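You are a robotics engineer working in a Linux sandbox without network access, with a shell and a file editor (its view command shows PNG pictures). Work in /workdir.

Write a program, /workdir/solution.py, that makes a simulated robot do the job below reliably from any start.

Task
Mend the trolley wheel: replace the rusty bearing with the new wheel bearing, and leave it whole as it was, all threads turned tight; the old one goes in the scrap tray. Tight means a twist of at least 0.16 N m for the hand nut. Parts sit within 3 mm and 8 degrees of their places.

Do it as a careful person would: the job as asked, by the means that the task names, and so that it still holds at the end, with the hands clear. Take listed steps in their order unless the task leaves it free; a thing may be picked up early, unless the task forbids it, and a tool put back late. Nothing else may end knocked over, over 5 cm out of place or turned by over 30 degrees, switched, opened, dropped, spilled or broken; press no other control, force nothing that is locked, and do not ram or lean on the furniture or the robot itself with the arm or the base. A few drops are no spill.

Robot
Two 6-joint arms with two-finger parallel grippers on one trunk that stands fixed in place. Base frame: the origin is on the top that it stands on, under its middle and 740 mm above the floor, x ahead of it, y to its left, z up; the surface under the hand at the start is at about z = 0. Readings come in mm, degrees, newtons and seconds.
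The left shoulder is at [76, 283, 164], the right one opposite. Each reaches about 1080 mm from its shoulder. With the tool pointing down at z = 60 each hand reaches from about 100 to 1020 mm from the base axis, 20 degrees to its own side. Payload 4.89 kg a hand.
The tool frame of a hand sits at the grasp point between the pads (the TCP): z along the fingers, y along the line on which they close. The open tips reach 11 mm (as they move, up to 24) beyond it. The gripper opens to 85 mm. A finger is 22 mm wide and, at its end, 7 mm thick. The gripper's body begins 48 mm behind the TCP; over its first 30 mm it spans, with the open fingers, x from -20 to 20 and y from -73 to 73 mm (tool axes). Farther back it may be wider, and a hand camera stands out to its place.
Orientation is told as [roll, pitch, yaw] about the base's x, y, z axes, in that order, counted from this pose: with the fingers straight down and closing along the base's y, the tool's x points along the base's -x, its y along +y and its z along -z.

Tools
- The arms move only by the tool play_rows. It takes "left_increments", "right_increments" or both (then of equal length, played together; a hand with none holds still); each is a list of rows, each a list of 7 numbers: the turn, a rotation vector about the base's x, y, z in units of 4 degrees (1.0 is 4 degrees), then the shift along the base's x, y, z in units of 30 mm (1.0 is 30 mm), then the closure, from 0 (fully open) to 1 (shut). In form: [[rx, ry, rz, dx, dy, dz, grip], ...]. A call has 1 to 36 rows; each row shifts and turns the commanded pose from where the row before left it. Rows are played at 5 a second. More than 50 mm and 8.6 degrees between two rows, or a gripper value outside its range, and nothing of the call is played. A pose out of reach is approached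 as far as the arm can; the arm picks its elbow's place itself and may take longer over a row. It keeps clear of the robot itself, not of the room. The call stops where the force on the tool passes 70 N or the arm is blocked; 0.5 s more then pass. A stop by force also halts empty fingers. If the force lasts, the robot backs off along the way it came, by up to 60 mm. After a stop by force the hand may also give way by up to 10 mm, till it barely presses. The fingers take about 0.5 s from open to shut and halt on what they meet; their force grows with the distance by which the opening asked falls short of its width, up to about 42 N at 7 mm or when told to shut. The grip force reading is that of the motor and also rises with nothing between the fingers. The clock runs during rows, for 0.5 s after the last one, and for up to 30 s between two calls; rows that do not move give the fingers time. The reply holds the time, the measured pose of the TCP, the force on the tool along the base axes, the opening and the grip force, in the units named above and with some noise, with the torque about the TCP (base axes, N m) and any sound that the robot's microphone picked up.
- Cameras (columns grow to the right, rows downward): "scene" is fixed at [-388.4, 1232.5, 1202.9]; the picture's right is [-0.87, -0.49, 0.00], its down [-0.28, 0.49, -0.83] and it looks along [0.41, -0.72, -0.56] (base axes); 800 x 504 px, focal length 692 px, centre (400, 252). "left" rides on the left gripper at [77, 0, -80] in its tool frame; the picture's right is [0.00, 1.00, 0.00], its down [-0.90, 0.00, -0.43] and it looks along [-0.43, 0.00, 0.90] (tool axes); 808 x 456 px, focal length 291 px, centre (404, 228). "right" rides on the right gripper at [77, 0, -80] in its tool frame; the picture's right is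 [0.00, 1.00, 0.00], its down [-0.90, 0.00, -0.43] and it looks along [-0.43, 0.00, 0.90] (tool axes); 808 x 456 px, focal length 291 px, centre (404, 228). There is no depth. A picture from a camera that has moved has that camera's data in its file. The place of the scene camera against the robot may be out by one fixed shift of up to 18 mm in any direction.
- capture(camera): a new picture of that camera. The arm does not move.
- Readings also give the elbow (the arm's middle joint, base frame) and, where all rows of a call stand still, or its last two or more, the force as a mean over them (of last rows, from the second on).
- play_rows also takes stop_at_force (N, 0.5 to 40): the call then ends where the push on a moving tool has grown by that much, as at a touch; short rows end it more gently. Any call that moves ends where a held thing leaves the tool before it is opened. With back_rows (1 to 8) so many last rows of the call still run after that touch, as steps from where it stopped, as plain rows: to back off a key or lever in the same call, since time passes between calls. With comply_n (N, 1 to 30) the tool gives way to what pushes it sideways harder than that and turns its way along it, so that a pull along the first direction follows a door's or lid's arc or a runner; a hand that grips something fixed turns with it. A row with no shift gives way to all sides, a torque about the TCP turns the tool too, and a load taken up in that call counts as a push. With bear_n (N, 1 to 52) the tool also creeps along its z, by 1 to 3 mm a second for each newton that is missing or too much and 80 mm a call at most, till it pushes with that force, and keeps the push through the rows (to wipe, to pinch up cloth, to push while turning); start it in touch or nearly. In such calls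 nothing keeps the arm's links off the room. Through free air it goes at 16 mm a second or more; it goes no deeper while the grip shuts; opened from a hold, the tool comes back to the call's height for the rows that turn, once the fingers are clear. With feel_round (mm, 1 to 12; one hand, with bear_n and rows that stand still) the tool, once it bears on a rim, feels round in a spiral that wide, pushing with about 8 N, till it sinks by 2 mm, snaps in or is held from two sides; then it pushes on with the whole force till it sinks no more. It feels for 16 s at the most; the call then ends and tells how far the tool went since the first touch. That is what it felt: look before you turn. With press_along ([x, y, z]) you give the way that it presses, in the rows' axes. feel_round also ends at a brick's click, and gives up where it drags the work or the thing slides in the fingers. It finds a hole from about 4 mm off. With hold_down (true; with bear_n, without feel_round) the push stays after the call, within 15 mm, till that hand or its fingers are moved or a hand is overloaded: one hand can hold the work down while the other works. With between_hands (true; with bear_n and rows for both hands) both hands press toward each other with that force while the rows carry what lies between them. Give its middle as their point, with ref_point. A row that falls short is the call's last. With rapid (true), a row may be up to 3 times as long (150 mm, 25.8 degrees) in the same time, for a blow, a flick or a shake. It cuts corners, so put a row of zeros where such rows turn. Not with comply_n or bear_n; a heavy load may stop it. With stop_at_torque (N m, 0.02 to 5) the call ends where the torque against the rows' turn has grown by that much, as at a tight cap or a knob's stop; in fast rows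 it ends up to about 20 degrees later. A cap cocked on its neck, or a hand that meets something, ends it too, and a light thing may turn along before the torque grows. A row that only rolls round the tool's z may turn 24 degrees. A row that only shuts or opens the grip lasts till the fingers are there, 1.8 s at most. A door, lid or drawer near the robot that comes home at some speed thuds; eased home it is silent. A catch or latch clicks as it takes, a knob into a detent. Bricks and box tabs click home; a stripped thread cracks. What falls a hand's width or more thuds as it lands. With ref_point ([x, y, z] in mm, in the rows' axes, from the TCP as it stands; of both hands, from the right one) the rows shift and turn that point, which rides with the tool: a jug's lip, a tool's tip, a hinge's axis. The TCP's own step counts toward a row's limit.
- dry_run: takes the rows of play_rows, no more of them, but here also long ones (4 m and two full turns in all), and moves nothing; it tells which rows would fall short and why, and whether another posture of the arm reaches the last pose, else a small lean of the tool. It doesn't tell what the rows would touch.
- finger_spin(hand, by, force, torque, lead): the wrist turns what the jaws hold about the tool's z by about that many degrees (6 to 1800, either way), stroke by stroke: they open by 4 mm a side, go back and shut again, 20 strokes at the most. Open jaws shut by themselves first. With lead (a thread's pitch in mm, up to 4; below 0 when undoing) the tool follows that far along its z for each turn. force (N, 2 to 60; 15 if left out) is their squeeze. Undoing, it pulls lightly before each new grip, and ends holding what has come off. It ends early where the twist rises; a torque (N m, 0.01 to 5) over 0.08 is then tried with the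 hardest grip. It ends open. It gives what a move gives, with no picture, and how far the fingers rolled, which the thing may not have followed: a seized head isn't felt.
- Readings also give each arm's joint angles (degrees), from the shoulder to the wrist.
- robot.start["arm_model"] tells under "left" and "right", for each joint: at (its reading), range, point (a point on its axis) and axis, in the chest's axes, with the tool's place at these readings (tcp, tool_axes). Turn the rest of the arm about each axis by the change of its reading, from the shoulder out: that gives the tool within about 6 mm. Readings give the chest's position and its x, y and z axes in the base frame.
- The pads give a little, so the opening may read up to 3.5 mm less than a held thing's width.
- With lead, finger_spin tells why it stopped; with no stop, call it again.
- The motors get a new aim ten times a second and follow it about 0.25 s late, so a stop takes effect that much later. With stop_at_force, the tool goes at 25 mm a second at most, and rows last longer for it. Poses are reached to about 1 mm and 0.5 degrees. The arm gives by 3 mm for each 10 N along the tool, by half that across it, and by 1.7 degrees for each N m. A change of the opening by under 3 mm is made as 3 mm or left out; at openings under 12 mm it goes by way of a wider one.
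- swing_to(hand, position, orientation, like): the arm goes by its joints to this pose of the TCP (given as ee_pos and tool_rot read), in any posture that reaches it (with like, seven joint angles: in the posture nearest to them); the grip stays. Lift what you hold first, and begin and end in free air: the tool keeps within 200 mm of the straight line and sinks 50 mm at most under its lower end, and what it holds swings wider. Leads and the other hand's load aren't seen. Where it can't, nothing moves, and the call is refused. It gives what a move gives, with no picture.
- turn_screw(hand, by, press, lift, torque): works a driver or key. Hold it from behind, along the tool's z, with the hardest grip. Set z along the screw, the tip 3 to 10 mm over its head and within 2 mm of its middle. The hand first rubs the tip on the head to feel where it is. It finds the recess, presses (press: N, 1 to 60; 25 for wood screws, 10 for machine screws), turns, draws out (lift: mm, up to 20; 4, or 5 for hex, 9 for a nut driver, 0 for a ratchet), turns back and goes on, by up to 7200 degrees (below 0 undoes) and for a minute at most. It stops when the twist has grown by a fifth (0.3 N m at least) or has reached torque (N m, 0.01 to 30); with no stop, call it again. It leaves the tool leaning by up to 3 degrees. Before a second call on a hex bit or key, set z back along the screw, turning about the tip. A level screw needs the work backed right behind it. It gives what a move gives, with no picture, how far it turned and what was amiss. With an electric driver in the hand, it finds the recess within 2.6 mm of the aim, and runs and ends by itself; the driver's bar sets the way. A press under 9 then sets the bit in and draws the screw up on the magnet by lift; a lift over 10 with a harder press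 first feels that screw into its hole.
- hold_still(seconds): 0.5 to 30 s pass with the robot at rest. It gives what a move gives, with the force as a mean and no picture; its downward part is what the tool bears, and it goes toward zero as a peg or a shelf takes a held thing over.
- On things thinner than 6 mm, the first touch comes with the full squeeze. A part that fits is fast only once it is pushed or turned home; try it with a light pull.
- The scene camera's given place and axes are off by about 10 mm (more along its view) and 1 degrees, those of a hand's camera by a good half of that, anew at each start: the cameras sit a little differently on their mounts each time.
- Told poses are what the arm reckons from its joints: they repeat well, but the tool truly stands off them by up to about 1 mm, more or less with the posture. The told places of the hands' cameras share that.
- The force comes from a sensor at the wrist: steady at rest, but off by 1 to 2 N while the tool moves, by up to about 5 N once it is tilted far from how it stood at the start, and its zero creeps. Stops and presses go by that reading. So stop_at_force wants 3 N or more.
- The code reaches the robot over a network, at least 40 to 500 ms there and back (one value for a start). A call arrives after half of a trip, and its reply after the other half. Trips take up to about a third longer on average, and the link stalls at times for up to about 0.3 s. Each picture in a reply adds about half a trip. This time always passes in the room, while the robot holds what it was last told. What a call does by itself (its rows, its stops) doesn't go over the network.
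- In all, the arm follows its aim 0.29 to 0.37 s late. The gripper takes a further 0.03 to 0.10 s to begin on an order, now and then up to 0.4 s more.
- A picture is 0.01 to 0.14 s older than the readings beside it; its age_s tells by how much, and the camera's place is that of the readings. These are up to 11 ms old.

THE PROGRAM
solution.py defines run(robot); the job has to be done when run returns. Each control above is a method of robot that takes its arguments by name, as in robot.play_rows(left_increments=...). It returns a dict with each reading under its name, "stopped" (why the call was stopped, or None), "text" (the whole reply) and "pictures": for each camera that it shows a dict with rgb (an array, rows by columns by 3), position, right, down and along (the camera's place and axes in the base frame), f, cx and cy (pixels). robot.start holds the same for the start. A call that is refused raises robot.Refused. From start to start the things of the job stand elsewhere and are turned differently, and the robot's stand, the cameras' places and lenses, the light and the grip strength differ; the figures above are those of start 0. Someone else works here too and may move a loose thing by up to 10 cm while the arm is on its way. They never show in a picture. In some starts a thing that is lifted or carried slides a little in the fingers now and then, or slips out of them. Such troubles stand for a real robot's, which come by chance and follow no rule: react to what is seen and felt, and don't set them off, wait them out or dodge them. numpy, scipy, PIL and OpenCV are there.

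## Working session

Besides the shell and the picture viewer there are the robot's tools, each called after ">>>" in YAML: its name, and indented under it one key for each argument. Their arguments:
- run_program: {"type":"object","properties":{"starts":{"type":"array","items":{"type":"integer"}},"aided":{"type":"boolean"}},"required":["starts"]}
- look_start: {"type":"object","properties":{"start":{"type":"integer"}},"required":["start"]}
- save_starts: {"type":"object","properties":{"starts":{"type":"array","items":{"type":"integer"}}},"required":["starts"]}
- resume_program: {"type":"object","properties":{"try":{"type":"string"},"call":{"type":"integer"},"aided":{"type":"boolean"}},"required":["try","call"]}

Start 0 reads:
time: 0.0
left_ee_pos: [547.9, 342.1, 376.9]
left_tool_rot: [0.0, 0.0, 0.0]
left_ft_force: [0.0, 0.0, 0.0]
left_torque: [0.0, 0.0, 0.0]
left_gripper_width: 85.1
left_gripper_force: 0.1
left_joint angles: [-6.6, -2.1, 0.0, 87.6, 85.6, 90.0, -6.6]
left_elbow: [45.8, 411.0, 589.1]
right_ee_pos: [530.2, -183.1, 390.6]
right_tool_rot: [0.0, -0.1, 0.0]
right_ft_force: [0.0, 0.0, 0.0]
right_torque: [0.0, 0.0, 0.0]
right_gripper_width: 85.1
right_gripper_force: 0.0
right_joint angles: [12.0, 2.6, 0.0, 80.9, 83.6, 90.0, 11.9]
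right_elbow: [78.0, -408.8, 589.3]
chest position: [0.2, -0.0, 164.1]
chest axes: [[1.0, 0.0, 0.0], [0.0, 1.0, 0.0], [0.0, 0.0, 1.0]]
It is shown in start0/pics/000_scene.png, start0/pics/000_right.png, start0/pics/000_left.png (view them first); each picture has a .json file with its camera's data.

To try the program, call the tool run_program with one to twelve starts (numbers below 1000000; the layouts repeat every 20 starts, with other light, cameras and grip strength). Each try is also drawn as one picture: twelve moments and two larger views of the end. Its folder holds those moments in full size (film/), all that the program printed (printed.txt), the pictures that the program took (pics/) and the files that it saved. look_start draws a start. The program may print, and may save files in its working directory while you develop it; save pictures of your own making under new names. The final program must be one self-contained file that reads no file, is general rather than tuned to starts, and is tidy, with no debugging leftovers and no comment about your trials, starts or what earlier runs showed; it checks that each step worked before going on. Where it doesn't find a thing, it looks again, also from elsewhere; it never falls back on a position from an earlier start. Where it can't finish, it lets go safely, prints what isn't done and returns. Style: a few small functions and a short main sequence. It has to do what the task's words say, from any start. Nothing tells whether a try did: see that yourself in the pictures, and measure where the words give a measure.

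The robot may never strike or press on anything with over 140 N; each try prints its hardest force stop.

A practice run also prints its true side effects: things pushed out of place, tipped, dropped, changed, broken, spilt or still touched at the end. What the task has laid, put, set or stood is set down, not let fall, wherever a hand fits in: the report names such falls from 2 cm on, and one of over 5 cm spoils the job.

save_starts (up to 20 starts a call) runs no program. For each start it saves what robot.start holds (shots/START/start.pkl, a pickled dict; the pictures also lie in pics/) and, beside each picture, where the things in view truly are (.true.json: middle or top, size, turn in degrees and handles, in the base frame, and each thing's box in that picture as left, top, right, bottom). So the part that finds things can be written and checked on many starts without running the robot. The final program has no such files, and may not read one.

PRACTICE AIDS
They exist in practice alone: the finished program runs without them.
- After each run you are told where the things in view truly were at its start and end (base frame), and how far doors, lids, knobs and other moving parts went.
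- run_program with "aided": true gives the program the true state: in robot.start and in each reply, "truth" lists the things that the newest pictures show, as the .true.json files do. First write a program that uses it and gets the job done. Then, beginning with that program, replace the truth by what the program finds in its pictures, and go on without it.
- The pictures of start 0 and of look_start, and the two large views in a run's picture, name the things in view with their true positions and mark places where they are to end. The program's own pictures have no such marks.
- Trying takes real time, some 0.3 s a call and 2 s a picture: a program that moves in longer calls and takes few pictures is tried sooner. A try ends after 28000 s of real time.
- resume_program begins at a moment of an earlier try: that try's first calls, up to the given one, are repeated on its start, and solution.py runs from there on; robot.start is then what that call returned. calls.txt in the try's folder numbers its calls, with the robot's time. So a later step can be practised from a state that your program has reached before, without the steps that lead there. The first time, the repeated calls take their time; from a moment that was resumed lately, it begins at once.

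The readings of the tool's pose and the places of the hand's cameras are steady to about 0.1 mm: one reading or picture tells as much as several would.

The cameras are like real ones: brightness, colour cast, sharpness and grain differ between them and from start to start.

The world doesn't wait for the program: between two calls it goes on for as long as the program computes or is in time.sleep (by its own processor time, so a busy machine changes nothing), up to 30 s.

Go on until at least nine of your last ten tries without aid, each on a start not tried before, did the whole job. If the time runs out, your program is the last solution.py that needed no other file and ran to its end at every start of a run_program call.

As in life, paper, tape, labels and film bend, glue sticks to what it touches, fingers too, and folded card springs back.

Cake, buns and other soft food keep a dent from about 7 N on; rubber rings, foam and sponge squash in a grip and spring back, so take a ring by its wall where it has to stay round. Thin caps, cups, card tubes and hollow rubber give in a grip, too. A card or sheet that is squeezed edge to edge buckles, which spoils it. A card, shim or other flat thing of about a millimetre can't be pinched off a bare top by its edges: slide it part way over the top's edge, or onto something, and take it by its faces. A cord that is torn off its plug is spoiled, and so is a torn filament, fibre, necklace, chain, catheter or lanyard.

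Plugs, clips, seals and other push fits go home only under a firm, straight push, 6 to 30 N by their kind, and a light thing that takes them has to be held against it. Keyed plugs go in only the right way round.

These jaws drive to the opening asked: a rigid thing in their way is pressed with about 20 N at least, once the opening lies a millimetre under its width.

```bash
cd /workdir; ls -laR . | head -50; for f in start0/pics/*.json; do echo $f; cat $f; echo; done; nproc; python3 -V
```

```text
.:
total 16
drwxr-xr-x  4 agent agent 4096 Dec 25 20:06 .
drwxr-xr-x 22 root  root  4096 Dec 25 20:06 ..
drwxr-xr-x  2 agent agent 4096 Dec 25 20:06 pics
drwxr-xr-x  3 agent agent 4096 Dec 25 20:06 start0

./pics:
total 8
drwxr-xr-x 2 agent agent 4096 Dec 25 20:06 .
drwxr-xr-x 4 agent agent 4096 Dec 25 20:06 ..

./start0:
total 12
drwxr-xr-x 3 agent agent 4096 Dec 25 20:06 .
drwxr-xr-x 4 agent agent 4096 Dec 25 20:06 ..
drwxr-xr-x 2 agent agent 4096 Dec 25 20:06 pics

./start0/pics:
total 1452
drwxr-xr-x 2 agent agent   4096 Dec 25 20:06 .
drwxr-xr-x 3 agent agent   4096 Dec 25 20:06 ..
-rw-r--r-- 1 agent agent    194 Jan  1  1970 000_left.json
-rw-r--r-- 1 agent agent 468791 Jan  1  1970 000_left.png
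-rw-r--r-- 1 agent agent    193 Jan  1  1970 000_right.json
-rw-r--r-- 1 agent agent 511529 Jan  1  1970 000_right.png
-rw-r--r-- 1 agent agent    198 Jan  1  1970 000_scene.json
-rw-r--r-- 1 agent agent 480587 Jan  1  1970 000_scene.png
start0/pics/000_left.json
{"position": [471.2, 341.3, 455.9], "right": [0.0005, 1.0, -0.0003], "down": [0.9021, -0.0003, 0.4315], "along": [0.4315, -0.0005, -0.9021], "f": 290.8, "cx": 404.0, "cy": 228.0, "age_s": 0.124}
start0/pics/000_right.json
{"position": [452.3, -184.6, 469.6], "right": [0.0004, 1.0, -0.0003], "down": [0.9019, -0.0002, 0.432], "along": [0.432, -0.0004, -0.9019], "f": 290.8, "cx": 404.0, "cy": 228.0, "age_s": 0.128}
start0/pics/000_scene.json
{"position": [-388.4, 1232.5, 1202.9], "right": [-0.8712, -0.491, 0.0], "down": [-0.2767, 0.4908, -0.8262], "along": [0.4056, -0.7197, -0.5634], "f": 692.4, "cx": 400.0, "cy": 252.0, "age_s": 0.103}
2
Python 3.13.15
```

View /workdir/start0/pics/000_scene.png

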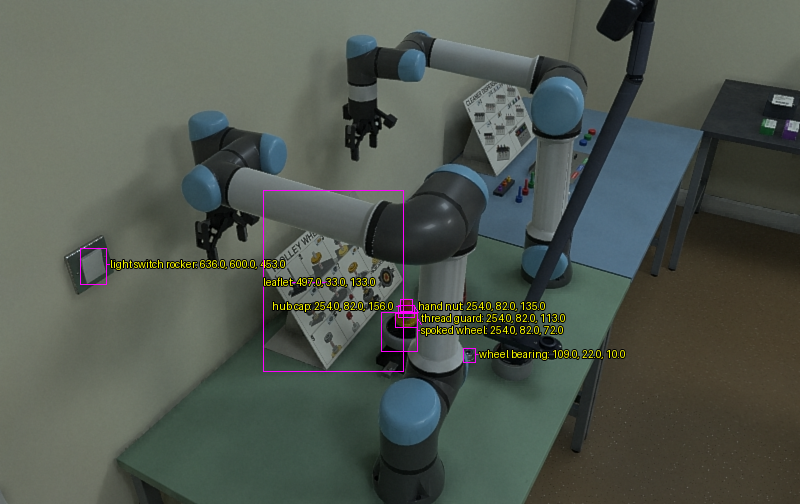

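View /workdir/start0/pics/000_right.png

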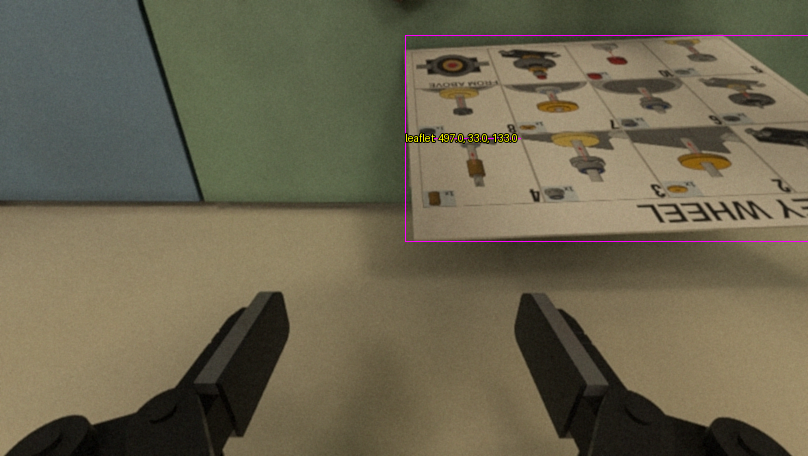

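View /workdir/start0/pics/000_left.png

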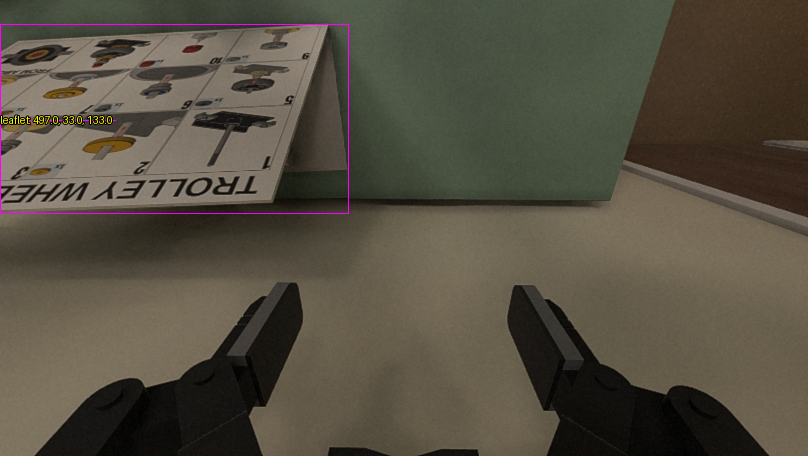

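>>> save_starts:
  starts: [0,1,2,3,4,5,6,7,8,9,10,11,12,13,14,15,16,17,18,19]

```text
shots/0: start.pkl, pics/000_scene.true.json, pics/000_right.true.json, pics/000_left.true.json
shots/1: start.pkl, pics/000_scene.true.json, pics/000_right.true.json, pics/000_left.true.json
shots/2: start.pkl, pics/000_scene.true.json, pics/000_right.true.json, pics/000_left.true.json
shots/3: start.pkl, pics/000_scene.true.json, pics/000_right.true.json, pics/000_left.true.json
shots/4: start.pkl, pics/000_scene.true.json, pics/000_right.true.json, pics/000_left.true.json
shots/5: start.pkl, pics/000_scene.true.json, pics/000_right.true.json, pics/000_left.true.json
shots/6: start.pkl, pics/000_scene.true.json, pics/000_right.true.json, pics/000_left.true.json
shots/7: start.pkl, pics/000_scene.true.json, pics/000_right.true.json, pics/000_left.true.json
shots/8: start.pkl, pics/000_scene.true.json, pics/000_right.true.json, pics/000_left.true.json
shots/9: start.pkl, pics/000_scene.true.json, pics/000_right.true.json, pics/000_left.true.json
shots/10: start.pkl, pics/000_scene.true.json, pics/000_right.true.json, pics/000_left.true.json
shots/11: start.pkl, pics/000_scene.true.json, pics/000_right.true.json, pics/000_left.true.json
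shots/12: start.pkl, pics/000_scene.true.json, pics/000_right.true.json, pics/000_left.true.json
shots/13: start.pkl, pics/000_scene.true.json, pics/000_right.true.json, pics/000_left.true.json
shots/14: start.pkl, pics/000_scene.true.json, pics/000_right.true.json, pics/000_left.true.json
shots/15: start.pkl, pics/000_scene.true.json, pics/000_right.true.json, pics/000_left.true.json
shots/16: start.pkl, pics/000_scene.true.json, pics/000_right.true.json, pics/000_left.true.json
shots/17: start.pkl, pics/000_scene.true.json, pics/000_right.true.json, pics/000_left.true.json
shots/18: start.pkl, pics/000_scene.true.json, pics/000_right.true.json, pics/000_left.true.json
shots/19: start.pkl, pics/000_scene.true.json, pics/000_right.true.json, pics/000_left.true.json
```

```bash
cd /workdir; cat shots/0/pics/000_scene.true.json; echo; python3 -c "
import pickle
s=pickle.load(open('shots/0/start.pkl','rb'))
for k,v in s.items():
    if k=='pictures':
        for c,p in v.items(): print(c,{a:(b if a!='rgb' else b.shape) for a,b in p.items()})
    else: print(k,v)
"
```

```text
{"time_s": 0.0, "things": [{"name": "wheel bearing", "centre": [109.0, 22.0, 10.0], "size": [38.0, 38.0, 19.0], "yaw": 177.0, "tilt": 0, "foot_top_z": [0.0, 19.0], "box": [463, 348, 475, 362]}, {"name": "thread guard", "centre": [254.0, 82.0, 113.0], "size": [56.0, 56.0, 11.0], "yaw": -90.0, "tilt": 0, "foot_top_z": [107.0, 118.0], "box": [395, 313, 417, 327]}, {"name": "spoked wheel", "centre": [254.0, 82.0, 72.0], "size": [125.0, 125.0, 54.0], "yaw": -90.0, "tilt": 0, "foot_top_z": [45.0, 99.0], "box": [381, 312, 417, 351]}, {"name": "hand nut", "centre": [254.0, 82.0, 135.0], "size": [40.0, 40.0, 15.0], "yaw": -90.0, "tilt": 0, "foot_top_z": [128.0, 143.0], "box": [398, 305, 414, 317]}, {"name": "hub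 cap", "centre": [254.0, 82.0, 156.0], "size": [28.0, 28.0, 20.0], "yaw": -90.0, "tilt": 0, "foot_top_z": [146.0, 166.0], "box": [400, 299, 412, 311]}, {"name": "light switch rocker", "centre": [636.0, 600.0, 453.0], "handles": [[636.0, 600.0, 433.0]], "moves": "turns", "axis": [0.0, -1.0, 0.0], "pivot": [637.0, 600.0, 453.0], "now": 7.0, "shut_open": [-7.0, 7.0], "box": [80, 248, 106, 284]}, {"name": "leaflet", "centre": [497.0, 33.0, 133.0], "size": [420.0, 193.0, 265.0], "yaw": -87.0, "tilt": 0, "foot_top_z": [0.0, 265.0], "box": [263, 190, 403, 371]}]}
stopped None
text time: 0.0
left_ee_pos: [547.9, 342.1, 376.9]
left_tool_rot: [0.0, 0.0, 0.0]
left_ft_force: [0.0, 0.0, 0.0]
left_torque: [0.0, 0.0, 0.0]
left_gripper_width: 85.1
left_gripper_force: 0.1
left_joint angles: [-6.6, -2.1, 0.0, 87.6, 85.6, 90.0, -6.6]
left_elbow: [45.8, 411.0, 589.1]
right_ee_pos: [530.2, -183.1, 390.6]
right_tool_rot: [0.0, -0.1, 0.0]
right_ft_force: [0.0, 0.0, 0.0]
right_torque: [0.0, 0.0, 0.0]
right_gripper_width: 85.1
right_gripper_force: 0.0
right_joint angles: [12.0, 2.6, 0.0, 80.9, 83.6, 90.0, 11.9]
right_elbow: [78.0, -408.8, 589.3]
chest position: [0.2, -0.0, 164.1]
chest axes: [[1.0, 0.0, 0.0], [0.0, 1.0, 0.0], [0.0, 0.0, 1.0]]
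time 0.0
left_ee_pos [547.9, 342.1, 376.9]
left_tool_rot [0.0, 0.0, 0.0]
left_ft_force [0.0, 0.0, 0.0]
left_torque [0.0, 0.0, 0.0]
left_gripper_width 85.1
left_gripper_force 0.1
left_joint angles [-6.6, -2.1, 0.0, 87.6, 85.6, 90.0, -6.6]
left_elbow [45.8, 411.0, 589.1]
right_ee_pos [530.2, -183.1, 390.6]
right_tool_rot [0.0, -0.1, 0.0]
right_ft_force [0.0, 0.0, 0.0]
right_torque [0.0, 0.0, 0.0]
right_gripper_width 85.1
right_gripper_force 0.0
right_joint angles [12.0, 2.6, 0.0, 80.9, 83.6, 90.0, 11.9]
right_elbow [78.0, -408.8, 589.3]
chest position [0.2, -0.0, 164.1]
chest axes [[1.0, 0.0, 0.0], [0.0, 1.0, 0.0], [0.0, 0.0, 1.0]]
scene {'position': array([-388.4, 1232.5, 1202.9]), 'right': array([-0.8712, -0.491 ,  0.    ]), 'down': array([-0.2767,  0.4908, -0.8262]), 'along': array([ 0.4056, -0.7197, -0.5634]), 'f': 692.4, 'cx': 400.0, 'cy': 252.0, 'age_s': 0.103, 'rgb': (504, 800, 3)}
right {'position': array([ 452.3, -184.6,  469.6]), 'right': array([ 4.e-04,  1.e+00, -3.e-04]), 'down': array([ 9.019e-01, -2.000e-04,  4.320e-01]), 'along': array([ 4.320e-01, -4.000e-04, -9.019e-01]), 'f': 290.8, 'cx': 404.0, 'cy': 228.0, 'age_s': 0.128, 'rgb': (456, 808, 3)}
left {'position': array([471.2, 341.3, 455.9]), 'right': array([ 5.e-04,  1.e+00, -3.e-04]), 'down': array([ 9.021e-01, -3.000e-04,  4.315e-01]), 'along': array([ 4.315e-01, -5.000e-04, -9.021e-01]), 'f': 290.8, 'cx': 404.0, 'cy': 228.0, 'age_s': 0.124, 'rgb': (456, 808, 3)}
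arm_model {'left': {'at': [-6.64, -2.05, 0.0, 87.64, 85.6, 90.01, -6.63], 'range': [[-170.0, 170.0], [-95.0, 112.0], [0.0, 0.0], [2.0, 164.0], [-66.0, 273.0], [-170.0, 170.0], [-175.0, 175.0]], 'point': [[60.0, 420.0, 0.0], [75.9, 282.9, 0.0], [75.9, 282.9, 0.0], [45.7, 411.3, 424.8], [433.9, 456.5, 454.9], [448.6, 330.3, 454.9], [547.9, 341.9, 354.9]], 'axis': [[0.0, 0.0, -1.0], [-0.1156, 0.9933, 0.0], [0.0, 0.0, 0.0], [-0.1156, 0.9933, 0.0], [0.1156, -0.9933, 0.0], [0.9933, 0.1156, 0.0002], [-0.0001, -0.0002, 1.0]], 'slides': [False, False, False, False, False, False, False], 'tcp': [548.0, 341.9, 212.9], 'tool_axes': [[-1.0, -0.0002, -0.0001], [-0.0002, 1.0, 0.0002], [0.0001, 0.0002, -1.0]]}, 'right': {'at': [11.98, 2.63, 0.0, 80.93, 83.61, 90.01, 11.95], 'range': [[-170.0, 170.0], [-95.0, 112.0], [0.0, 0.0], [2.0, 164.0], [-66.0, 273.0], [-170.0, 170.0], [-175.0, 175.0]], 'point': [[60.0, -420.0, 0.0], [31.3, -285.0, 0.0], [31.3, -285.0, 0.0], [77.6, -409.1, 424.6], [458.6, -328.2, 468.6], [432.2, -204.0, 468.6], [530.2, -183.2, 368.7]], 'axis': [[0.0, 0.0, 1.0], [-0.2076, 0.9782, 0.0], [0.0, 0.0, 0.0], [-0.2076, 0.9782, 0.0], [0.2076, -0.9782, 0.0], [-0.9782, -0.2076, -0.001], [0.001, 0.0001, -1.0]], 'slides': [False, False, False, False, False, False, False], 'tcp': [530.3, -183.2, 226.7], 'tool_axes': [[-1.0, -0.0006, -0.001], [-0.0006, 1.0, 0.0001], [0.001, 0.0001, -1.0]]}}
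```

```bash
cd /workdir; python3 -c "
import json,pickle
for i in range(20):
    s=pickle.load(open(f'shots/{i}/start.pkl','rb'))
    print('==',i,s['left_ee_pos'],s['right_ee_pos'],s['pictures']['scene']['position'], s['chest position'] if 'chest position' in s else '')
    seen={}
    for c in ['scene','left','right']:
        t=json.load(open(f'shots/{i}/pics/000_{c}.true.json'))
        if i==0 and c=='scene': print(type(t))
        L=t if isinstance(t,list) else t.get('things',t)
        for o in L:
            seen.setdefault(o['name'],o)
    for n,o in seen.items(): print('   ',{k:v for k,v in o.items() if k!='box'})
"
```

```text
== 0 [547.9, 342.1, 376.9] [530.2, -183.1, 390.6] [-388.4 1232.5 1202.9] [0.2, -0.0, 164.1]
<class 'dict'>
    {'name': 'wheel bearing', 'centre': [109.0, 22.0, 10.0], 'size': [38.0, 38.0, 19.0], 'yaw': 177.0, 'tilt': 0, 'foot_top_z': [0.0, 19.0]}
    {'name': 'thread guard', 'centre': [254.0, 82.0, 113.0], 'size': [56.0, 56.0, 11.0], 'yaw': -90.0, 'tilt': 0, 'foot_top_z': [107.0, 118.0]}
    {'name': 'spoked wheel', 'centre': [254.0, 82.0, 72.0], 'size': [125.0, 125.0, 54.0], 'yaw': -90.0, 'tilt': 0, 'foot_top_z': [45.0, 99.0]}
    {'name': 'hand nut', 'centre': [254.0, 82.0, 135.0], 'size': [40.0, 40.0, 15.0], 'yaw': -90.0, 'tilt': 0, 'foot_top_z': [128.0, 143.0]}
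    {'name': 'hub cap', 'centre': [254.0, 82.0, 156.0], 'size': [28.0, 28.0, 20.0], 'yaw': -90.0, 'tilt': 0, 'foot_top_z': [146.0, 166.0]}
    {'name': 'light switch rocker', 'centre': [636.0, 600.0, 453.0], 'handles': [[636.0, 600.0, 433.0]], 'moves': 'turns', 'axis': [0.0, -1.0, 0.0], 'pivot': [637.0, 600.0, 453.0], 'now': 7.0, 'shut_open': [-7.0, 7.0]}
    {'name': 'leaflet', 'centre': [497.0, 33.0, 133.0], 'size': [420.0, 193.0, 265.0], 'yaw': -87.0, 'tilt': 0, 'foot_top_z': [0.0, 265.0]}
== 1 [507.6, 240.4, 405.2] [456.1, -131.7, 407.2] [ 116.3 -698.3  473.7] [-0.2, -0.2, 164.0]
    {'name': 'wheel bearing', 'centre': [391.0, -49.0, 10.0], 'size': [38.0, 38.0, 19.0], 'yaw': 136.0, 'tilt': 0, 'foot_top_z': [0.0, 19.0]}
    {'name': 'thread guard', 'centre': [354.0, 82.0, 32.0], 'size': [56.0, 56.0, 11.0], 'yaw': -90.0, 'tilt': 180, 'foot_top_z': [26.0, 37.0]}
    {'name': 'spoked wheel', 'centre': [354.0, 82.0, 72.0], 'size': [125.0, 125.0, 54.0], 'yaw': -90.0, 'tilt': 0, 'foot_top_z': [45.0, 99.0]}
    {'name': 'axle collar', 'centre': [354.0, 82.0, 123.0], 'size': [26.0, 26.0, 9.0], 'yaw': -90.0, 'tilt': 0, 'foot_top_z': [118.0, 127.0]}
    {'name': 'hand nut', 'centre': [354.0, 82.0, 135.0], 'size': [40.0, 40.0, 15.0], 'yaw': -90.0, 'tilt': 0, 'foot_top_z': [128.0, 143.0]}
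    {'name': 'hub cap', 'centre': [354.0, 82.0, 156.0], 'size': [28.0, 28.0, 20.0], 'yaw': -90.0, 'tilt': 0, 'foot_top_z': [146.0, 166.0]}
    {'name': 'scrap tray', 'top': [260.0, -102.0, 4.0], 'size': [120.0, 90.0], 'yaw': 37.0}
    {'name': 'leaflet', 'centre': [567.0, 0.0, 133.0], 'size': [420.0, 193.0, 265.0], 'yaw': -83.0, 'tilt': 0, 'foot_top_z': [0.0, 265.0]}
    {'name': 'light switch rocker', 'centre': [736.0, 600.0, 453.0], 'handles': [[736.0, 600.0, 433.0]], 'moves': 'turns', 'axis': [0.0, -1.0, 0.0], 'pivot': [737.0, 600.0, 453.0], 'now': 7.0, 'shut_open': [-7.0, 7.0]}
== 2 [539.3, 155.2, 361.4] [485.6, -281.2, 419.0] [-98.8 -27.8 806.8] [0.0, -0.0, 164.0]
    {'name': 'wheel bearing', 'centre': [243.0, -84.0, 10.0], 'size': [38.0, 38.0, 19.0], 'yaw': 74.0, 'tilt': 0, 'foot_top_z': [0.0, 19.0]}
    {'name': 'thread guard', 'centre': [204.0, 32.0, 113.0], 'size': [56.0, 56.0, 11.0], 'yaw': -90.0, 'tilt': 0, 'foot_top_z': [107.0, 118.0]}
    {'name': 'spoked wheel', 'centre': [204.0, 32.0, 72.0], 'size': [125.0, 125.0, 54.0], 'yaw': -90.0, 'tilt': 0, 'foot_top_z': [45.0, 99.0]}
    {'name': 'hand nut', 'centre': [204.0, 32.0, 135.0], 'size': [40.0, 40.0, 15.0], 'yaw': -90.0, 'tilt': 0, 'foot_top_z': [128.0, 143.0]}
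    {'name': 'hub cap', 'centre': [204.0, 32.0, 156.0], 'size': [28.0, 28.0, 20.0], 'yaw': -90.0, 'tilt': 0, 'foot_top_z': [146.0, 166.0]}
    {'name': 'leaflet', 'centre': [459.0, 124.0, 133.0], 'size': [420.0, 193.0, 265.0], 'yaw': -93.0, 'tilt': 0, 'foot_top_z': [0.0, 265.0]}
== 3 [509.6, 233.1, 430.2] [536.8, -163.8, 367.5] [-137.9 1036.6  889. ] [-0.1, -0.0, 163.8]
    {'name': 'thread guard', 'centre': [254.0, 82.0, 113.0], 'size': [56.0, 56.0, 11.0], 'yaw': -90.0, 'tilt': 0, 'foot_top_z': [107.0, 118.0]}
    {'name': 'spoked wheel', 'centre': [254.0, 82.0, 72.0], 'size': [125.0, 125.0, 54.0], 'yaw': -90.0, 'tilt': 0, 'foot_top_z': [45.0, 99.0]}
    {'name': 'axle collar', 'centre': [254.0, 82.0, 123.0], 'size': [26.0, 26.0, 9.0], 'yaw': -90.0, 'tilt': 0, 'foot_top_z': [118.0, 127.0]}
    {'name': 'hand nut', 'centre': [254.0, 82.0, 135.0], 'size': [40.0, 40.0, 15.0], 'yaw': -90.0, 'tilt': 0, 'foot_top_z': [128.0, 143.0]}
    {'name': 'hub cap', 'centre': [254.0, 82.0, 156.0], 'size': [28.0, 28.0, 20.0], 'yaw': -90.0, 'tilt': 0, 'foot_top_z': [146.0, 166.0]}
    {'name': 'scrap tray', 'top': [279.0, -91.0, 4.0], 'size': [120.0, 90.0], 'yaw': -142.0}
    {'name': 'leaflet', 'centre': [520.0, 115.0, 133.0], 'size': [420.0, 193.0, 265.0], 'yaw': -90.0, 'tilt': 0, 'foot_top_z': [0.0, 265.0]}
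== 4 [484.8, 282.9, 401.8] [468.3, -79.0, 358.2] [ -46.5   34.5 1053.4] [-0.1, -0.1, 164.0]
    {'name': 'wheel bearing', 'centre': [115.0, -27.0, 10.0], 'size': [38.0, 38.0, 19.0], 'yaw': -17.0, 'tilt': 0, 'foot_top_z': [0.0, 19.0]}
    {'name': 'thread guard', 'centre': [204.0, 82.0, 113.0], 'size': [56.0, 56.0, 11.0], 'yaw': -90.0, 'tilt': 0, 'foot_top_z': [107.0, 118.0]}
    {'name': 'spoked wheel', 'centre': [204.0, 82.0, 72.0], 'size': [125.0, 125.0, 54.0], 'yaw': -90.0, 'tilt': 0, 'foot_top_z': [45.0, 99.0]}
    {'name': 'hand nut', 'centre': [204.0, 82.0, 135.0], 'size': [40.0, 40.0, 15.0], 'yaw': -90.0, 'tilt': 0, 'foot_top_z': [128.0, 143.0]}
    {'name': 'hub cap', 'centre': [204.0, 82.0, 156.0], 'size': [28.0, 28.0, 20.0], 'yaw': -90.0, 'tilt': 0, 'foot_top_z': [146.0, 166.0]}
    {'name': 'scrap tray', 'top': [156.0, -151.0, 4.0], 'size': [120.0, 90.0], 'yaw': 78.0}
    {'name': 'leaflet', 'centre': [459.0, 51.0, 133.0], 'size': [420.0, 193.0, 265.0], 'yaw': -88.0, 'tilt': 0, 'foot_top_z': [0.0, 265.0]}
== 5 [513.1, 227.2, 400.5] [552.8, -224.2, 343.0] [ 54.8 728.5 656.8] [-0.1, 0.2, 163.9]
    {'name': 'wheel bearing', 'centre': [186.0, -180.0, 10.0], 'size': [38.0, 38.0, 19.0], 'yaw': 53.0, 'tilt': 0, 'foot_top_z': [0.0, 19.0]}
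    {'name': 'thread guard', 'centre': [304.0, 82.0, 113.0], 'size': [56.0, 56.0, 11.0], 'yaw': -90.0, 'tilt': 0, 'foot_top_z': [107.0, 118.0]}
    {'name': 'spoked wheel', 'centre': [304.0, 82.0, 72.0], 'size': [125.0, 125.0, 54.0], 'yaw': -90.0, 'tilt': 0, 'foot_top_z': [45.0, 99.0]}
    {'name': 'axle collar', 'centre': [304.0, 82.0, 123.0], 'size': [26.0, 26.0, 9.0], 'yaw': -90.0, 'tilt': 0, 'foot_top_z': [118.0, 127.0]}
    {'name': 'hand nut', 'centre': [304.0, 82.0, 135.0], 'size': [40.0, 40.0, 15.0], 'yaw': -90.0, 'tilt': 0, 'foot_top_z': [128.0, 143.0]}
    {'name': 'hub cap', 'centre': [304.0, 82.0, 156.0], 'size': [28.0, 28.0, 20.0], 'yaw': -90.0, 'tilt': 0, 'foot_top_z': [146.0, 166.0]}
    {'name': 'scrap tray', 'top': [456.0, -131.0, 4.0], 'size': [120.0, 90.0], 'yaw': -3.0}
    {'name': 'leaflet', 'centre': [552.0, 147.0, 133.0], 'size': [420.0, 193.0, 265.0], 'yaw': -90.0, 'tilt': 0, 'foot_top_z': [0.0, 265.0]}
== 6 [557.3, 66.3, 350.0] [500.8, -462.7, 401.7] [-359.9 1312.6  831.9] [-0.1, -0.0, 164.1]
    {'name': 'thread guard', 'centre': [254.0, -18.0, 32.0], 'size': [56.0, 56.0, 11.0], 'yaw': -90.0, 'tilt': 180, 'foot_top_z': [26.0, 37.0]}
    {'name': 'spoked wheel', 'centre': [254.0, -18.0, 72.0], 'size': [125.0, 125.0, 54.0], 'yaw': -90.0, 'tilt': 0, 'foot_top_z': [45.0, 99.0]}
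    {'name': 'axle collar', 'centre': [254.0, -18.0, 123.0], 'size': [26.0, 26.0, 9.0], 'yaw': -90.0, 'tilt': 0, 'foot_top_z': [118.0, 127.0]}
    {'name': 'hand nut', 'centre': [254.0, -18.0, 135.0], 'size': [40.0, 40.0, 15.0], 'yaw': -90.0, 'tilt': 0, 'foot_top_z': [128.0, 143.0]}
    {'name': 'hub cap', 'centre': [254.0, -18.0, 156.0], 'size': [28.0, 28.0, 20.0], 'yaw': -90.0, 'tilt': 0, 'foot_top_z': [146.0, 166.0]}
    {'name': 'scrap tray', 'top': [366.0, -302.0, 4.0], 'size': [120.0, 90.0], 'yaw': -84.0}
    {'name': 'leaflet', 'centre': [460.0, 37.0, 133.0], 'size': [420.0, 193.0, 265.0], 'yaw': -96.0, 'tilt': 0, 'foot_top_z': [0.0, 265.0]}
== 7 [514.6, 225.0, 396.6] [501.5, -251.6, 394.8] [-517.3 -532.7  486.7] [-0.0, -0.1, 164.0]
    {'name': 'wheel bearing', 'centre': [18.0, -91.0, 10.0], 'size': [38.0, 38.0, 19.0], 'yaw': 9.0, 'tilt': 0, 'foot_top_z': [0.0, 19.0]}
    {'name': 'thread guard', 'centre': [254.0, 82.0, 32.0], 'size': [56.0, 56.0, 11.0], 'yaw': -90.0, 'tilt': 180, 'foot_top_z': [26.0, 37.0]}
    {'name': 'spoked wheel', 'centre': [254.0, 82.0, 72.0], 'size': [125.0, 125.0, 54.0], 'yaw': -90.0, 'tilt': 0, 'foot_top_z': [45.0, 99.0]}
    {'name': 'axle collar', 'centre': [254.0, 82.0, 123.0], 'size': [26.0, 26.0, 9.0], 'yaw': -90.0, 'tilt': 0, 'foot_top_z': [118.0, 127.0]}
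    {'name': 'hand nut', 'centre': [254.0, 82.0, 135.0], 'size': [40.0, 40.0, 15.0], 'yaw': -90.0, 'tilt': 0, 'foot_top_z': [128.0, 143.0]}
    {'name': 'hub cap', 'centre': [254.0, 82.0, 156.0], 'size': [28.0, 28.0, 20.0], 'yaw': -90.0, 'tilt': 0, 'foot_top_z': [146.0, 166.0]}
    {'name': 'leaflet', 'centre': [486.0, 99.0, 133.0], 'size': [420.0, 193.0, 265.0], 'yaw': -96.0, 'tilt': 0, 'foot_top_z': [0.0, 265.0]}
    {'name': 'light switch rocker', 'centre': [636.0, 600.0, 453.0], 'handles': [[636.0, 600.0, 433.0]], 'moves': 'turns', 'axis': [0.0, -1.0, 0.0], 'pivot': [637.0, 600.0, 453.0], 'now': 7.0, 'shut_open': [-7.0, 7.0]}
== 8 [565.3, 211.3, 353.9] [508.5, -237.5, 349.8] [ -16.9 -653.2  658.7] [-0.1, -0.4, 163.9]
    {'name': 'wheel bearing', 'centre': [434.0, -50.0, 10.0], 'size': [38.0, 38.0, 19.0], 'yaw': 2.0, 'tilt': 0, 'foot_top_z': [0.0, 19.0]}
    {'name': 'thread guard', 'centre': [354.0, 82.0, 32.0], 'size': [56.0, 56.0, 11.0], 'yaw': -90.0, 'tilt': 180, 'foot_top_z': [26.0, 37.0]}
    {'name': 'spoked wheel', 'centre': [354.0, 82.0, 72.0], 'size': [125.0, 125.0, 54.0], 'yaw': -90.0, 'tilt': 0, 'foot_top_z': [45.0, 99.0]}
    {'name': 'axle collar', 'centre': [354.0, 82.0, 123.0], 'size': [26.0, 26.0, 9.0], 'yaw': -90.0, 'tilt': 0, 'foot_top_z': [118.0, 127.0]}
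    {'name': 'hand nut', 'centre': [354.0, 82.0, 135.0], 'size': [40.0, 40.0, 15.0], 'yaw': -90.0, 'tilt': 0, 'foot_top_z': [128.0, 143.0]}
    {'name': 'hub cap', 'centre': [354.0, 82.0, 156.0], 'size': [28.0, 28.0, 20.0], 'yaw': -90.0, 'tilt': 0, 'foot_top_z': [146.0, 166.0]}
    {'name': 'scrap tray', 'top': [207.0, -197.0, 4.0], 'size': [120.0, 90.0], 'yaw': -179.0}
    {'name': 'leaflet', 'centre': [589.0, -1.0, 133.0], 'size': [420.0, 193.0, 265.0], 'yaw': -94.0, 'tilt': 0, 'foot_top_z': [0.0, 265.0]}
== 9 [494.8, 264.8, 412.6] [505.0, -245.4, 417.3] [ -98.1 -643.2  631.4] [0.1, -0.1, 164.0]
    {'name': 'wheel bearing', 'centre': [290.0, -70.0, 10.0], 'size': [38.0, 38.0, 19.0], 'yaw': 148.0, 'tilt': 0, 'foot_top_z': [0.0, 19.0]}
    {'name': 'thread guard', 'centre': [354.0, 82.0, 32.0], 'size': [56.0, 56.0, 11.0], 'yaw': -90.0, 'tilt': 180, 'foot_top_z': [26.0, 37.0]}
    {'name': 'spoked wheel', 'centre': [354.0, 82.0, 72.0], 'size': [125.0, 125.0, 54.0], 'yaw': -90.0, 'tilt': 0, 'foot_top_z': [45.0, 99.0]}
    {'name': 'axle collar', 'centre': [354.0, 82.0, 123.0], 'size': [26.0, 26.0, 9.0], 'yaw': -90.0, 'tilt': 0, 'foot_top_z': [118.0, 127.0]}
    {'name': 'hand nut', 'centre': [354.0, 82.0, 135.0], 'size': [40.0, 40.0, 15.0], 'yaw': -90.0, 'tilt': 0, 'foot_top_z': [128.0, 143.0]}
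    {'name': 'hub cap', 'centre': [354.0, 82.0, 156.0], 'size': [28.0, 28.0, 20.0], 'yaw': -90.0, 'tilt': 0, 'foot_top_z': [146.0, 166.0]}
    {'name': 'scrap tray', 'top': [427.0, -229.0, 4.0], 'size': [120.0, 90.0], 'yaw': -84.0}
    {'name': 'leaflet', 'centre': [600.0, 82.0, 133.0], 'size': [420.0, 193.0, 265.0], 'yaw': -89.0, 'tilt': 0, 'foot_top_z': [0.0, 265.0]}
== 10 [445.9, 340.1, 349.4] [456.7, -131.1, 407.0] [-290.6  903.7  850.4] [0.1, -0.0, 163.9]
    {'name': 'wheel bearing', 'centre': [341.0, 115.0, 10.0], 'size': [38.0, 38.0, 19.0], 'yaw': -78.0, 'tilt': 0, 'foot_top_z': [0.0, 19.0]}
    {'name': 'thread guard', 'centre': [254.0, 82.0, 113.0], 'size': [56.0, 56.0, 11.0], 'yaw': -90.0, 'tilt': 0, 'foot_top_z': [107.0, 118.0]}
    {'name': 'spoked wheel', 'centre': [254.0, 82.0, 72.0], 'size': [125.0, 125.0, 54.0], 'yaw': -90.0, 'tilt': 0, 'foot_top_z': [45.0, 99.0]}
    {'name': 'axle collar', 'centre': [254.0, 82.0, 123.0], 'size': [26.0, 26.0, 9.0], 'yaw': -90.0, 'tilt': 0, 'foot_top_z': [118.0, 127.0]}
    {'name': 'hand nut', 'centre': [254.0, 82.0, 135.0], 'size': [40.0, 40.0, 15.0], 'yaw': -90.0, 'tilt': 0, 'foot_top_z': [128.0, 143.0]}
    {'name': 'hub cap', 'centre': [254.0, 82.0, 156.0], 'size': [28.0, 28.0, 20.0], 'yaw': -90.0, 'tilt': 0, 'foot_top_z': [146.0, 166.0]}
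    {'name': 'leaflet', 'centre': [480.0, 48.0, 133.0], 'size': [420.0, 193.0, 265.0], 'yaw': -91.0, 'tilt': 0, 'foot_top_z': [0.0, 265.0]}
== 11 [517.9, 215.7, 399.5] [490.8, -272.1, 394.5] [  59.    70.6 1085. ] [-0.1, 0.0, 164.0]
    {'name': 'wheel bearing', 'centre': [173.0, -121.0, 10.0], 'size': [38.0, 38.0, 19.0], 'yaw': -65.0, 'tilt': 0, 'foot_top_z': [0.0, 19.0]}
    {'name': 'thread guard', 'centre': [354.0, 32.0, 113.0], 'size': [56.0, 56.0, 11.0], 'yaw': -90.0, 'tilt': 0, 'foot_top_z': [107.0, 118.0]}
    {'name': 'spoked wheel', 'centre': [354.0, 32.0, 72.0], 'size': [125.0, 125.0, 54.0], 'yaw': -90.0, 'tilt': 0, 'foot_top_z': [45.0, 99.0]}
    {'name': 'axle collar', 'centre': [354.0, 32.0, 123.0], 'size': [26.0, 26.0, 9.0], 'yaw': -90.0, 'tilt': 0, 'foot_top_z': [118.0, 127.0]}
    {'name': 'hand nut', 'centre': [354.0, 32.0, 135.0], 'size': [40.0, 40.0, 15.0], 'yaw': -90.0, 'tilt': 0, 'foot_top_z': [128.0, 143.0]}
    {'name': 'hub cap', 'centre': [354.0, 32.0, 156.0], 'size': [28.0, 28.0, 20.0], 'yaw': -90.0, 'tilt': 0, 'foot_top_z': [146.0, 166.0]}
    {'name': 'scrap tray', 'top': [513.0, -163.0, 4.0], 'size': [120.0, 90.0], 'yaw': -96.0}
    {'name': 'leaflet', 'centre': [595.0, 140.0, 133.0], 'size': [420.0, 193.0, 265.0], 'yaw': -89.0, 'tilt': 0, 'foot_top_z': [0.0, 265.0]}
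== 12 [556.9, 64.7, 384.8] [543.6, -478.7, 380.4] [-128.9  976.3  695.9] [-0.1, -0.1, 163.9]
    {'name': 'thread guard', 'centre': [254.0, -18.0, 32.0], 'size': [56.0, 56.0, 11.0], 'yaw': -90.0, 'tilt': 180, 'foot_top_z': [26.0, 37.0]}
    {'name': 'spoked wheel', 'centre': [254.0, -18.0, 72.0], 'size': [125.0, 125.0, 54.0], 'yaw': -90.0, 'tilt': 0, 'foot_top_z': [45.0, 99.0]}
    {'name': 'axle collar', 'centre': [254.0, -18.0, 123.0], 'size': [26.0, 26.0, 9.0], 'yaw': -90.0, 'tilt': 0, 'foot_top_z': [118.0, 127.0]}
    {'name': 'hand nut', 'centre': [254.0, -18.0, 135.0], 'size': [40.0, 40.0, 15.0], 'yaw': -90.0, 'tilt': 0, 'foot_top_z': [128.0, 143.0]}
    {'name': 'hub cap', 'centre': [254.0, -18.0, 156.0], 'size': [28.0, 28.0, 20.0], 'yaw': -90.0, 'tilt': 0, 'foot_top_z': [146.0, 166.0]}
    {'name': 'scrap tray', 'top': [284.0, -273.0, 4.0], 'size': [120.0, 90.0], 'yaw': -93.0}
    {'name': 'leaflet', 'centre': [472.0, 43.0, 133.0], 'size': [420.0, 193.0, 265.0], 'yaw': -98.0, 'tilt': 0, 'foot_top_z': [0.0, 265.0]}
== 13 [499.6, 255.8, 383.3] [505.7, -243.3, 398.4] [-139.9 1032.2  583.6] [-0.1, -0.0, 164.0]
    {'name': 'wheel bearing', 'centre': [221.0, -72.0, 10.0], 'size': [38.0, 38.0, 19.0], 'yaw': -79.0, 'tilt': 0, 'foot_top_z': [0.0, 19.0]}
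    {'name': 'thread guard', 'centre': [254.0, 82.0, 32.0], 'size': [56.0, 56.0, 11.0], 'yaw': -90.0, 'tilt': 180, 'foot_top_z': [26.0, 37.0]}
    {'name': 'spoked wheel', 'centre': [254.0, 82.0, 72.0], 'size': [125.0, 125.0, 54.0], 'yaw': -90.0, 'tilt': 0, 'foot_top_z': [45.0, 99.0]}
    {'name': 'axle collar', 'centre': [254.0, 82.0, 123.0], 'size': [26.0, 26.0, 9.0], 'yaw': -90.0, 'tilt': 0, 'foot_top_z': [118.0, 127.0]}
    {'name': 'hand nut', 'centre': [254.0, 82.0, 135.0], 'size': [40.0, 40.0, 15.0], 'yaw': -90.0, 'tilt': 0, 'foot_top_z': [128.0, 143.0]}
    {'name': 'hub cap', 'centre': [254.0, 82.0, 156.0], 'size': [28.0, 28.0, 20.0], 'yaw': -90.0, 'tilt': 0, 'foot_top_z': [146.0, 166.0]}
    {'name': 'leaflet', 'centre': [493.0, 22.0, 133.0], 'size': [420.0, 193.0, 265.0], 'yaw': -91.0, 'tilt': 0, 'foot_top_z': [0.0, 265.0]}
== 14 [478.1, 293.2, 425.0] [444.5, -169.1, 421.0] [-375.   871.1  969.2] [-0.1, 0.0, 163.9]
    {'name': 'thread guard', 'centre': [254.0, 82.0, 113.0], 'size': [56.0, 56.0, 11.0], 'yaw': -90.0, 'tilt': 0, 'foot_top_z': [107.0, 118.0]}
    {'name': 'spoked wheel', 'centre': [254.0, 82.0, 72.0], 'size': [125.0, 125.0, 54.0], 'yaw': -90.0, 'tilt': 0, 'foot_top_z': [45.0, 99.0]}
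    {'name': 'axle collar', 'centre': [254.0, 82.0, 123.0], 'size': [26.0, 26.0, 9.0], 'yaw': -90.0, 'tilt': 0, 'foot_top_z': [118.0, 127.0]}
    {'name': 'hand nut', 'centre': [254.0, 82.0, 135.0], 'size': [40.0, 40.0, 15.0], 'yaw': -90.0, 'tilt': 0, 'foot_top_z': [128.0, 143.0]}
    {'name': 'hub cap', 'centre': [254.0, 82.0, 156.0], 'size': [28.0, 28.0, 20.0], 'yaw': -90.0, 'tilt': 0, 'foot_top_z': [146.0, 166.0]}
    {'name': 'scrap tray', 'top': [205.0, -115.0, 4.0], 'size': [120.0, 90.0], 'yaw': 93.0}
    {'name': 'leaflet', 'centre': [489.0, 151.0, 133.0], 'size': [420.0, 193.0, 265.0], 'yaw': -87.0, 'tilt': 0, 'foot_top_z': [0.0, 265.0]}
== 15 [452.4, 143.3, 401.6] [489.6, -273.4, 384.6] [-107.7  -13.2 1033.5] [0.0, -0.0, 164.1]
    {'name': 'wheel bearing', 'centre': [170.0, -233.0, 10.0], 'size': [38.0, 38.0, 19.0], 'yaw': -105.0, 'tilt': 0, 'foot_top_z': [0.0, 19.0]}
    {'name': 'thread guard', 'centre': [254.0, 32.0, 113.0], 'size': [56.0, 56.0, 11.0], 'yaw': -90.0, 'tilt': 0, 'foot_top_z': [107.0, 118.0]}
    {'name': 'spoked wheel', 'centre': [254.0, 32.0, 72.0], 'size': [125.0, 125.0, 54.0], 'yaw': -90.0, 'tilt': 0, 'foot_top_z': [45.0, 99.0]}
    {'name': 'hand nut', 'centre': [254.0, 32.0, 135.0], 'size': [40.0, 40.0, 15.0], 'yaw': -90.0, 'tilt': 0, 'foot_top_z': [128.0, 143.0]}
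    {'name': 'hub cap', 'centre': [254.0, 32.0, 156.0], 'size': [28.0, 28.0, 20.0], 'yaw': -90.0, 'tilt': 0, 'foot_top_z': [146.0, 166.0]}
    {'name': 'scrap tray', 'top': [144.0, -109.0, 4.0], 'size': [120.0, 90.0], 'yaw': -155.0}
    {'name': 'leaflet', 'centre': [443.0, 151.0, 133.0], 'size': [420.0, 193.0, 265.0], 'yaw': -88.0, 'tilt': 0, 'foot_top_z': [0.0, 265.0]}
== 16 [474.0, 24.8, 412.7] [578.4, -496.6, 372.8] [   44.  -1012.1   393.9] [-0.0, 0.1, 164.1]
    {'name': 'wheel bearing', 'centre': [199.0, -224.0, 10.0], 'size': [38.0, 38.0, 19.0], 'yaw': 131.0, 'tilt': 0, 'foot_top_z': [0.0, 19.0]}
    {'name': 'thread guard', 'centre': [304.0, -18.0, 32.0], 'size': [56.0, 56.0, 11.0], 'yaw': -90.0, 'tilt': 180, 'foot_top_z': [26.0, 37.0]}
    {'name': 'spoked wheel', 'centre': [304.0, -18.0, 72.0], 'size': [125.0, 125.0, 54.0], 'yaw': -90.0, 'tilt': 0, 'foot_top_z': [45.0, 99.0]}
    {'name': 'axle collar', 'centre': [304.0, -18.0, 123.0], 'size': [26.0, 26.0, 9.0], 'yaw': -90.0, 'tilt': 0, 'foot_top_z': [118.0, 127.0]}
    {'name': 'hand nut', 'centre': [304.0, -18.0, 135.0], 'size': [40.0, 40.0, 15.0], 'yaw': -90.0, 'tilt': 0, 'foot_top_z': [128.0, 143.0]}
    {'name': 'hub cap', 'centre': [304.0, -18.0, 156.0], 'size': [28.0, 28.0, 20.0], 'yaw': -90.0, 'tilt': 0, 'foot_top_z': [146.0, 166.0]}
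    {'name': 'rusty bearing', 'centre': [304.0, -18.0, 47.0], 'size': [38.0, 38.0, 19.0], 'yaw': -90.0, 'tilt': 0, 'foot_top_z': [37.0, 56.0]}
    {'name': 'scrap tray', 'top': [452.0, -261.0, 4.0], 'size': [120.0, 90.0], 'yaw': -114.0}
    {'name': 'leaflet', 'centre': [539.0, 71.0, 133.0], 'size': [420.0, 193.0, 265.0], 'yaw': -85.0, 'tilt': 0, 'foot_top_z': [0.0, 265.0]}
== 17 [497.1, 260.1, 442.7] [457.5, -125.1, 423.1] [ -56.6 -339.7  912.3] [0.1, 0.1, 163.9]
    {'name': 'thread guard', 'centre': [254.0, 82.0, 113.0], 'size': [56.0, 56.0, 11.0], 'yaw': -90.0, 'tilt': 0, 'foot_top_z': [107.0, 118.0]}
    {'name': 'spoked wheel', 'centre': [254.0, 82.0, 72.0], 'size': [125.0, 125.0, 54.0], 'yaw': -90.0, 'tilt': 0, 'foot_top_z': [45.0, 99.0]}
    {'name': 'hand nut', 'centre': [254.0, 82.0, 135.0], 'size': [40.0, 40.0, 15.0], 'yaw': -90.0, 'tilt': 0, 'foot_top_z': [128.0, 143.0]}
    {'name': 'hub cap', 'centre': [254.0, 82.0, 156.0], 'size': [28.0, 28.0, 20.0], 'yaw': -90.0, 'tilt': 0, 'foot_top_z': [146.0, 166.0]}
    {'name': 'scrap tray', 'top': [314.0, -66.0, 4.0], 'size': [120.0, 90.0], 'yaw': -166.0}
    {'name': 'leaflet', 'centre': [507.0, 144.0, 133.0], 'size': [420.0, 193.0, 265.0], 'yaw': -92.0, 'tilt': 0, 'foot_top_z': [0.0, 265.0]}
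== 18 [463.6, 98.9, 383.2] [491.3, -381.2, 393.2] [  -48.4 -1205.2   442.7] [-0.2, 0.1, 164.0]
    {'name': 'wheel bearing', 'centre': [299.0, -266.0, 10.0], 'size': [38.0, 38.0, 19.0], 'yaw': -143.0, 'tilt': 0, 'foot_top_z': [0.0, 19.0]}
    {'name': 'thread guard', 'centre': [354.0, -18.0, 32.0], 'size': [56.0, 56.0, 11.0], 'yaw': -90.0, 'tilt': 180, 'foot_top_z': [26.0, 37.0]}
    {'name': 'spoked wheel', 'centre': [354.0, -18.0, 72.0], 'size': [125.0, 125.0, 54.0], 'yaw': -90.0, 'tilt': 0, 'foot_top_z': [45.0, 99.0]}
    {'name': 'axle collar', 'centre': [354.0, -18.0, 123.0], 'size': [26.0, 26.0, 9.0], 'yaw': -90.0, 'tilt': 0, 'foot_top_z': [118.0, 127.0]}
    {'name': 'hand nut', 'centre': [354.0, -18.0, 135.0], 'size': [40.0, 40.0, 15.0], 'yaw': -90.0, 'tilt': 0, 'foot_top_z': [128.0, 143.0]}
    {'name': 'hub cap', 'centre': [354.0, -18.0, 156.0], 'size': [28.0, 28.0, 20.0], 'yaw': -90.0, 'tilt': 0, 'foot_top_z': [146.0, 166.0]}
    {'name': 'rusty bearing', 'centre': [354.0, -18.0, 47.0], 'size': [38.0, 38.0, 19.0], 'yaw': -90.0, 'tilt': 0, 'foot_top_z': [37.0, 56.0]}
    {'name': 'scrap tray', 'top': [414.0, -298.0, 4.0], 'size': [120.0, 90.0], 'yaw': -115.0}
    {'name': 'leaflet', 'centre': [582.0, 61.0, 133.0], 'size': [420.0, 193.0, 265.0], 'yaw': -80.0, 'tilt': 0, 'foot_top_z': [0.0, 265.0]}
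== 19 [505.5, 243.2, 388.3] [526.0, -194.6, 341.8] [   3.8 -786.2  457.6] [0.1, 0.1, 164.0]
    {'name': 'wheel bearing', 'centre': [266.0, -93.0, 10.0], 'size': [38.0, 38.0, 19.0], 'yaw': -15.0, 'tilt': 0, 'foot_top_z': [0.0, 19.0]}
    {'name': 'thread guard', 'centre': [254.0, 82.0, 32.0], 'size': [56.0, 56.0, 11.0], 'yaw': -90.0, 'tilt': 180, 'foot_top_z': [26.0, 37.0]}
    {'name': 'spoked wheel', 'centre': [254.0, 82.0, 72.0], 'size': [125.0, 125.0, 54.0], 'yaw': -90.0, 'tilt': 0, 'foot_top_z': [45.0, 99.0]}
    {'name': 'axle collar', 'centre': [254.0, 82.0, 123.0], 'size': [26.0, 26.0, 9.0], 'yaw': -90.0, 'tilt': 0, 'foot_top_z': [118.0, 127.0]}
    {'name': 'hand nut', 'centre': [254.0, 82.0, 135.0], 'size': [40.0, 40.0, 15.0], 'yaw': -90.0, 'tilt': 0, 'foot_top_z': [128.0, 143.0]}
    {'name': 'hub cap', 'centre': [254.0, 82.0, 156.0], 'size': [28.0, 28.0, 20.0], 'yaw': -90.0, 'tilt': 0, 'foot_top_z': [146.0, 166.0]}
    {'name': 'scrap tray', 'top': [202.0, -227.0, 4.0], 'size': [120.0, 90.0], 'yaw': -76.0}
    {'name': 'leaflet', 'centre': [489.0, 31.0, 133.0], 'size': [420.0, 193.0, 265.0], 'yaw': -89.0, 'tilt': 0, 'foot_top_z': [0.0, 265.0]}
```

```bash
cd /workdir; python3 -c "
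from PIL import Image
for k in range(2):
  for h in range(2):
    im=Image.new('RGB',(1600,1512))
    for j in range(5):
        i=k*10+h*5+j
        im.paste(Image.open(f'shots/{i}/pics/000_scene.png'),((j%2)*800,(j//2)*504))
    im.save(f'/tmp/sheet{k*2+h}.png')
"
```

```text
(no output)
```

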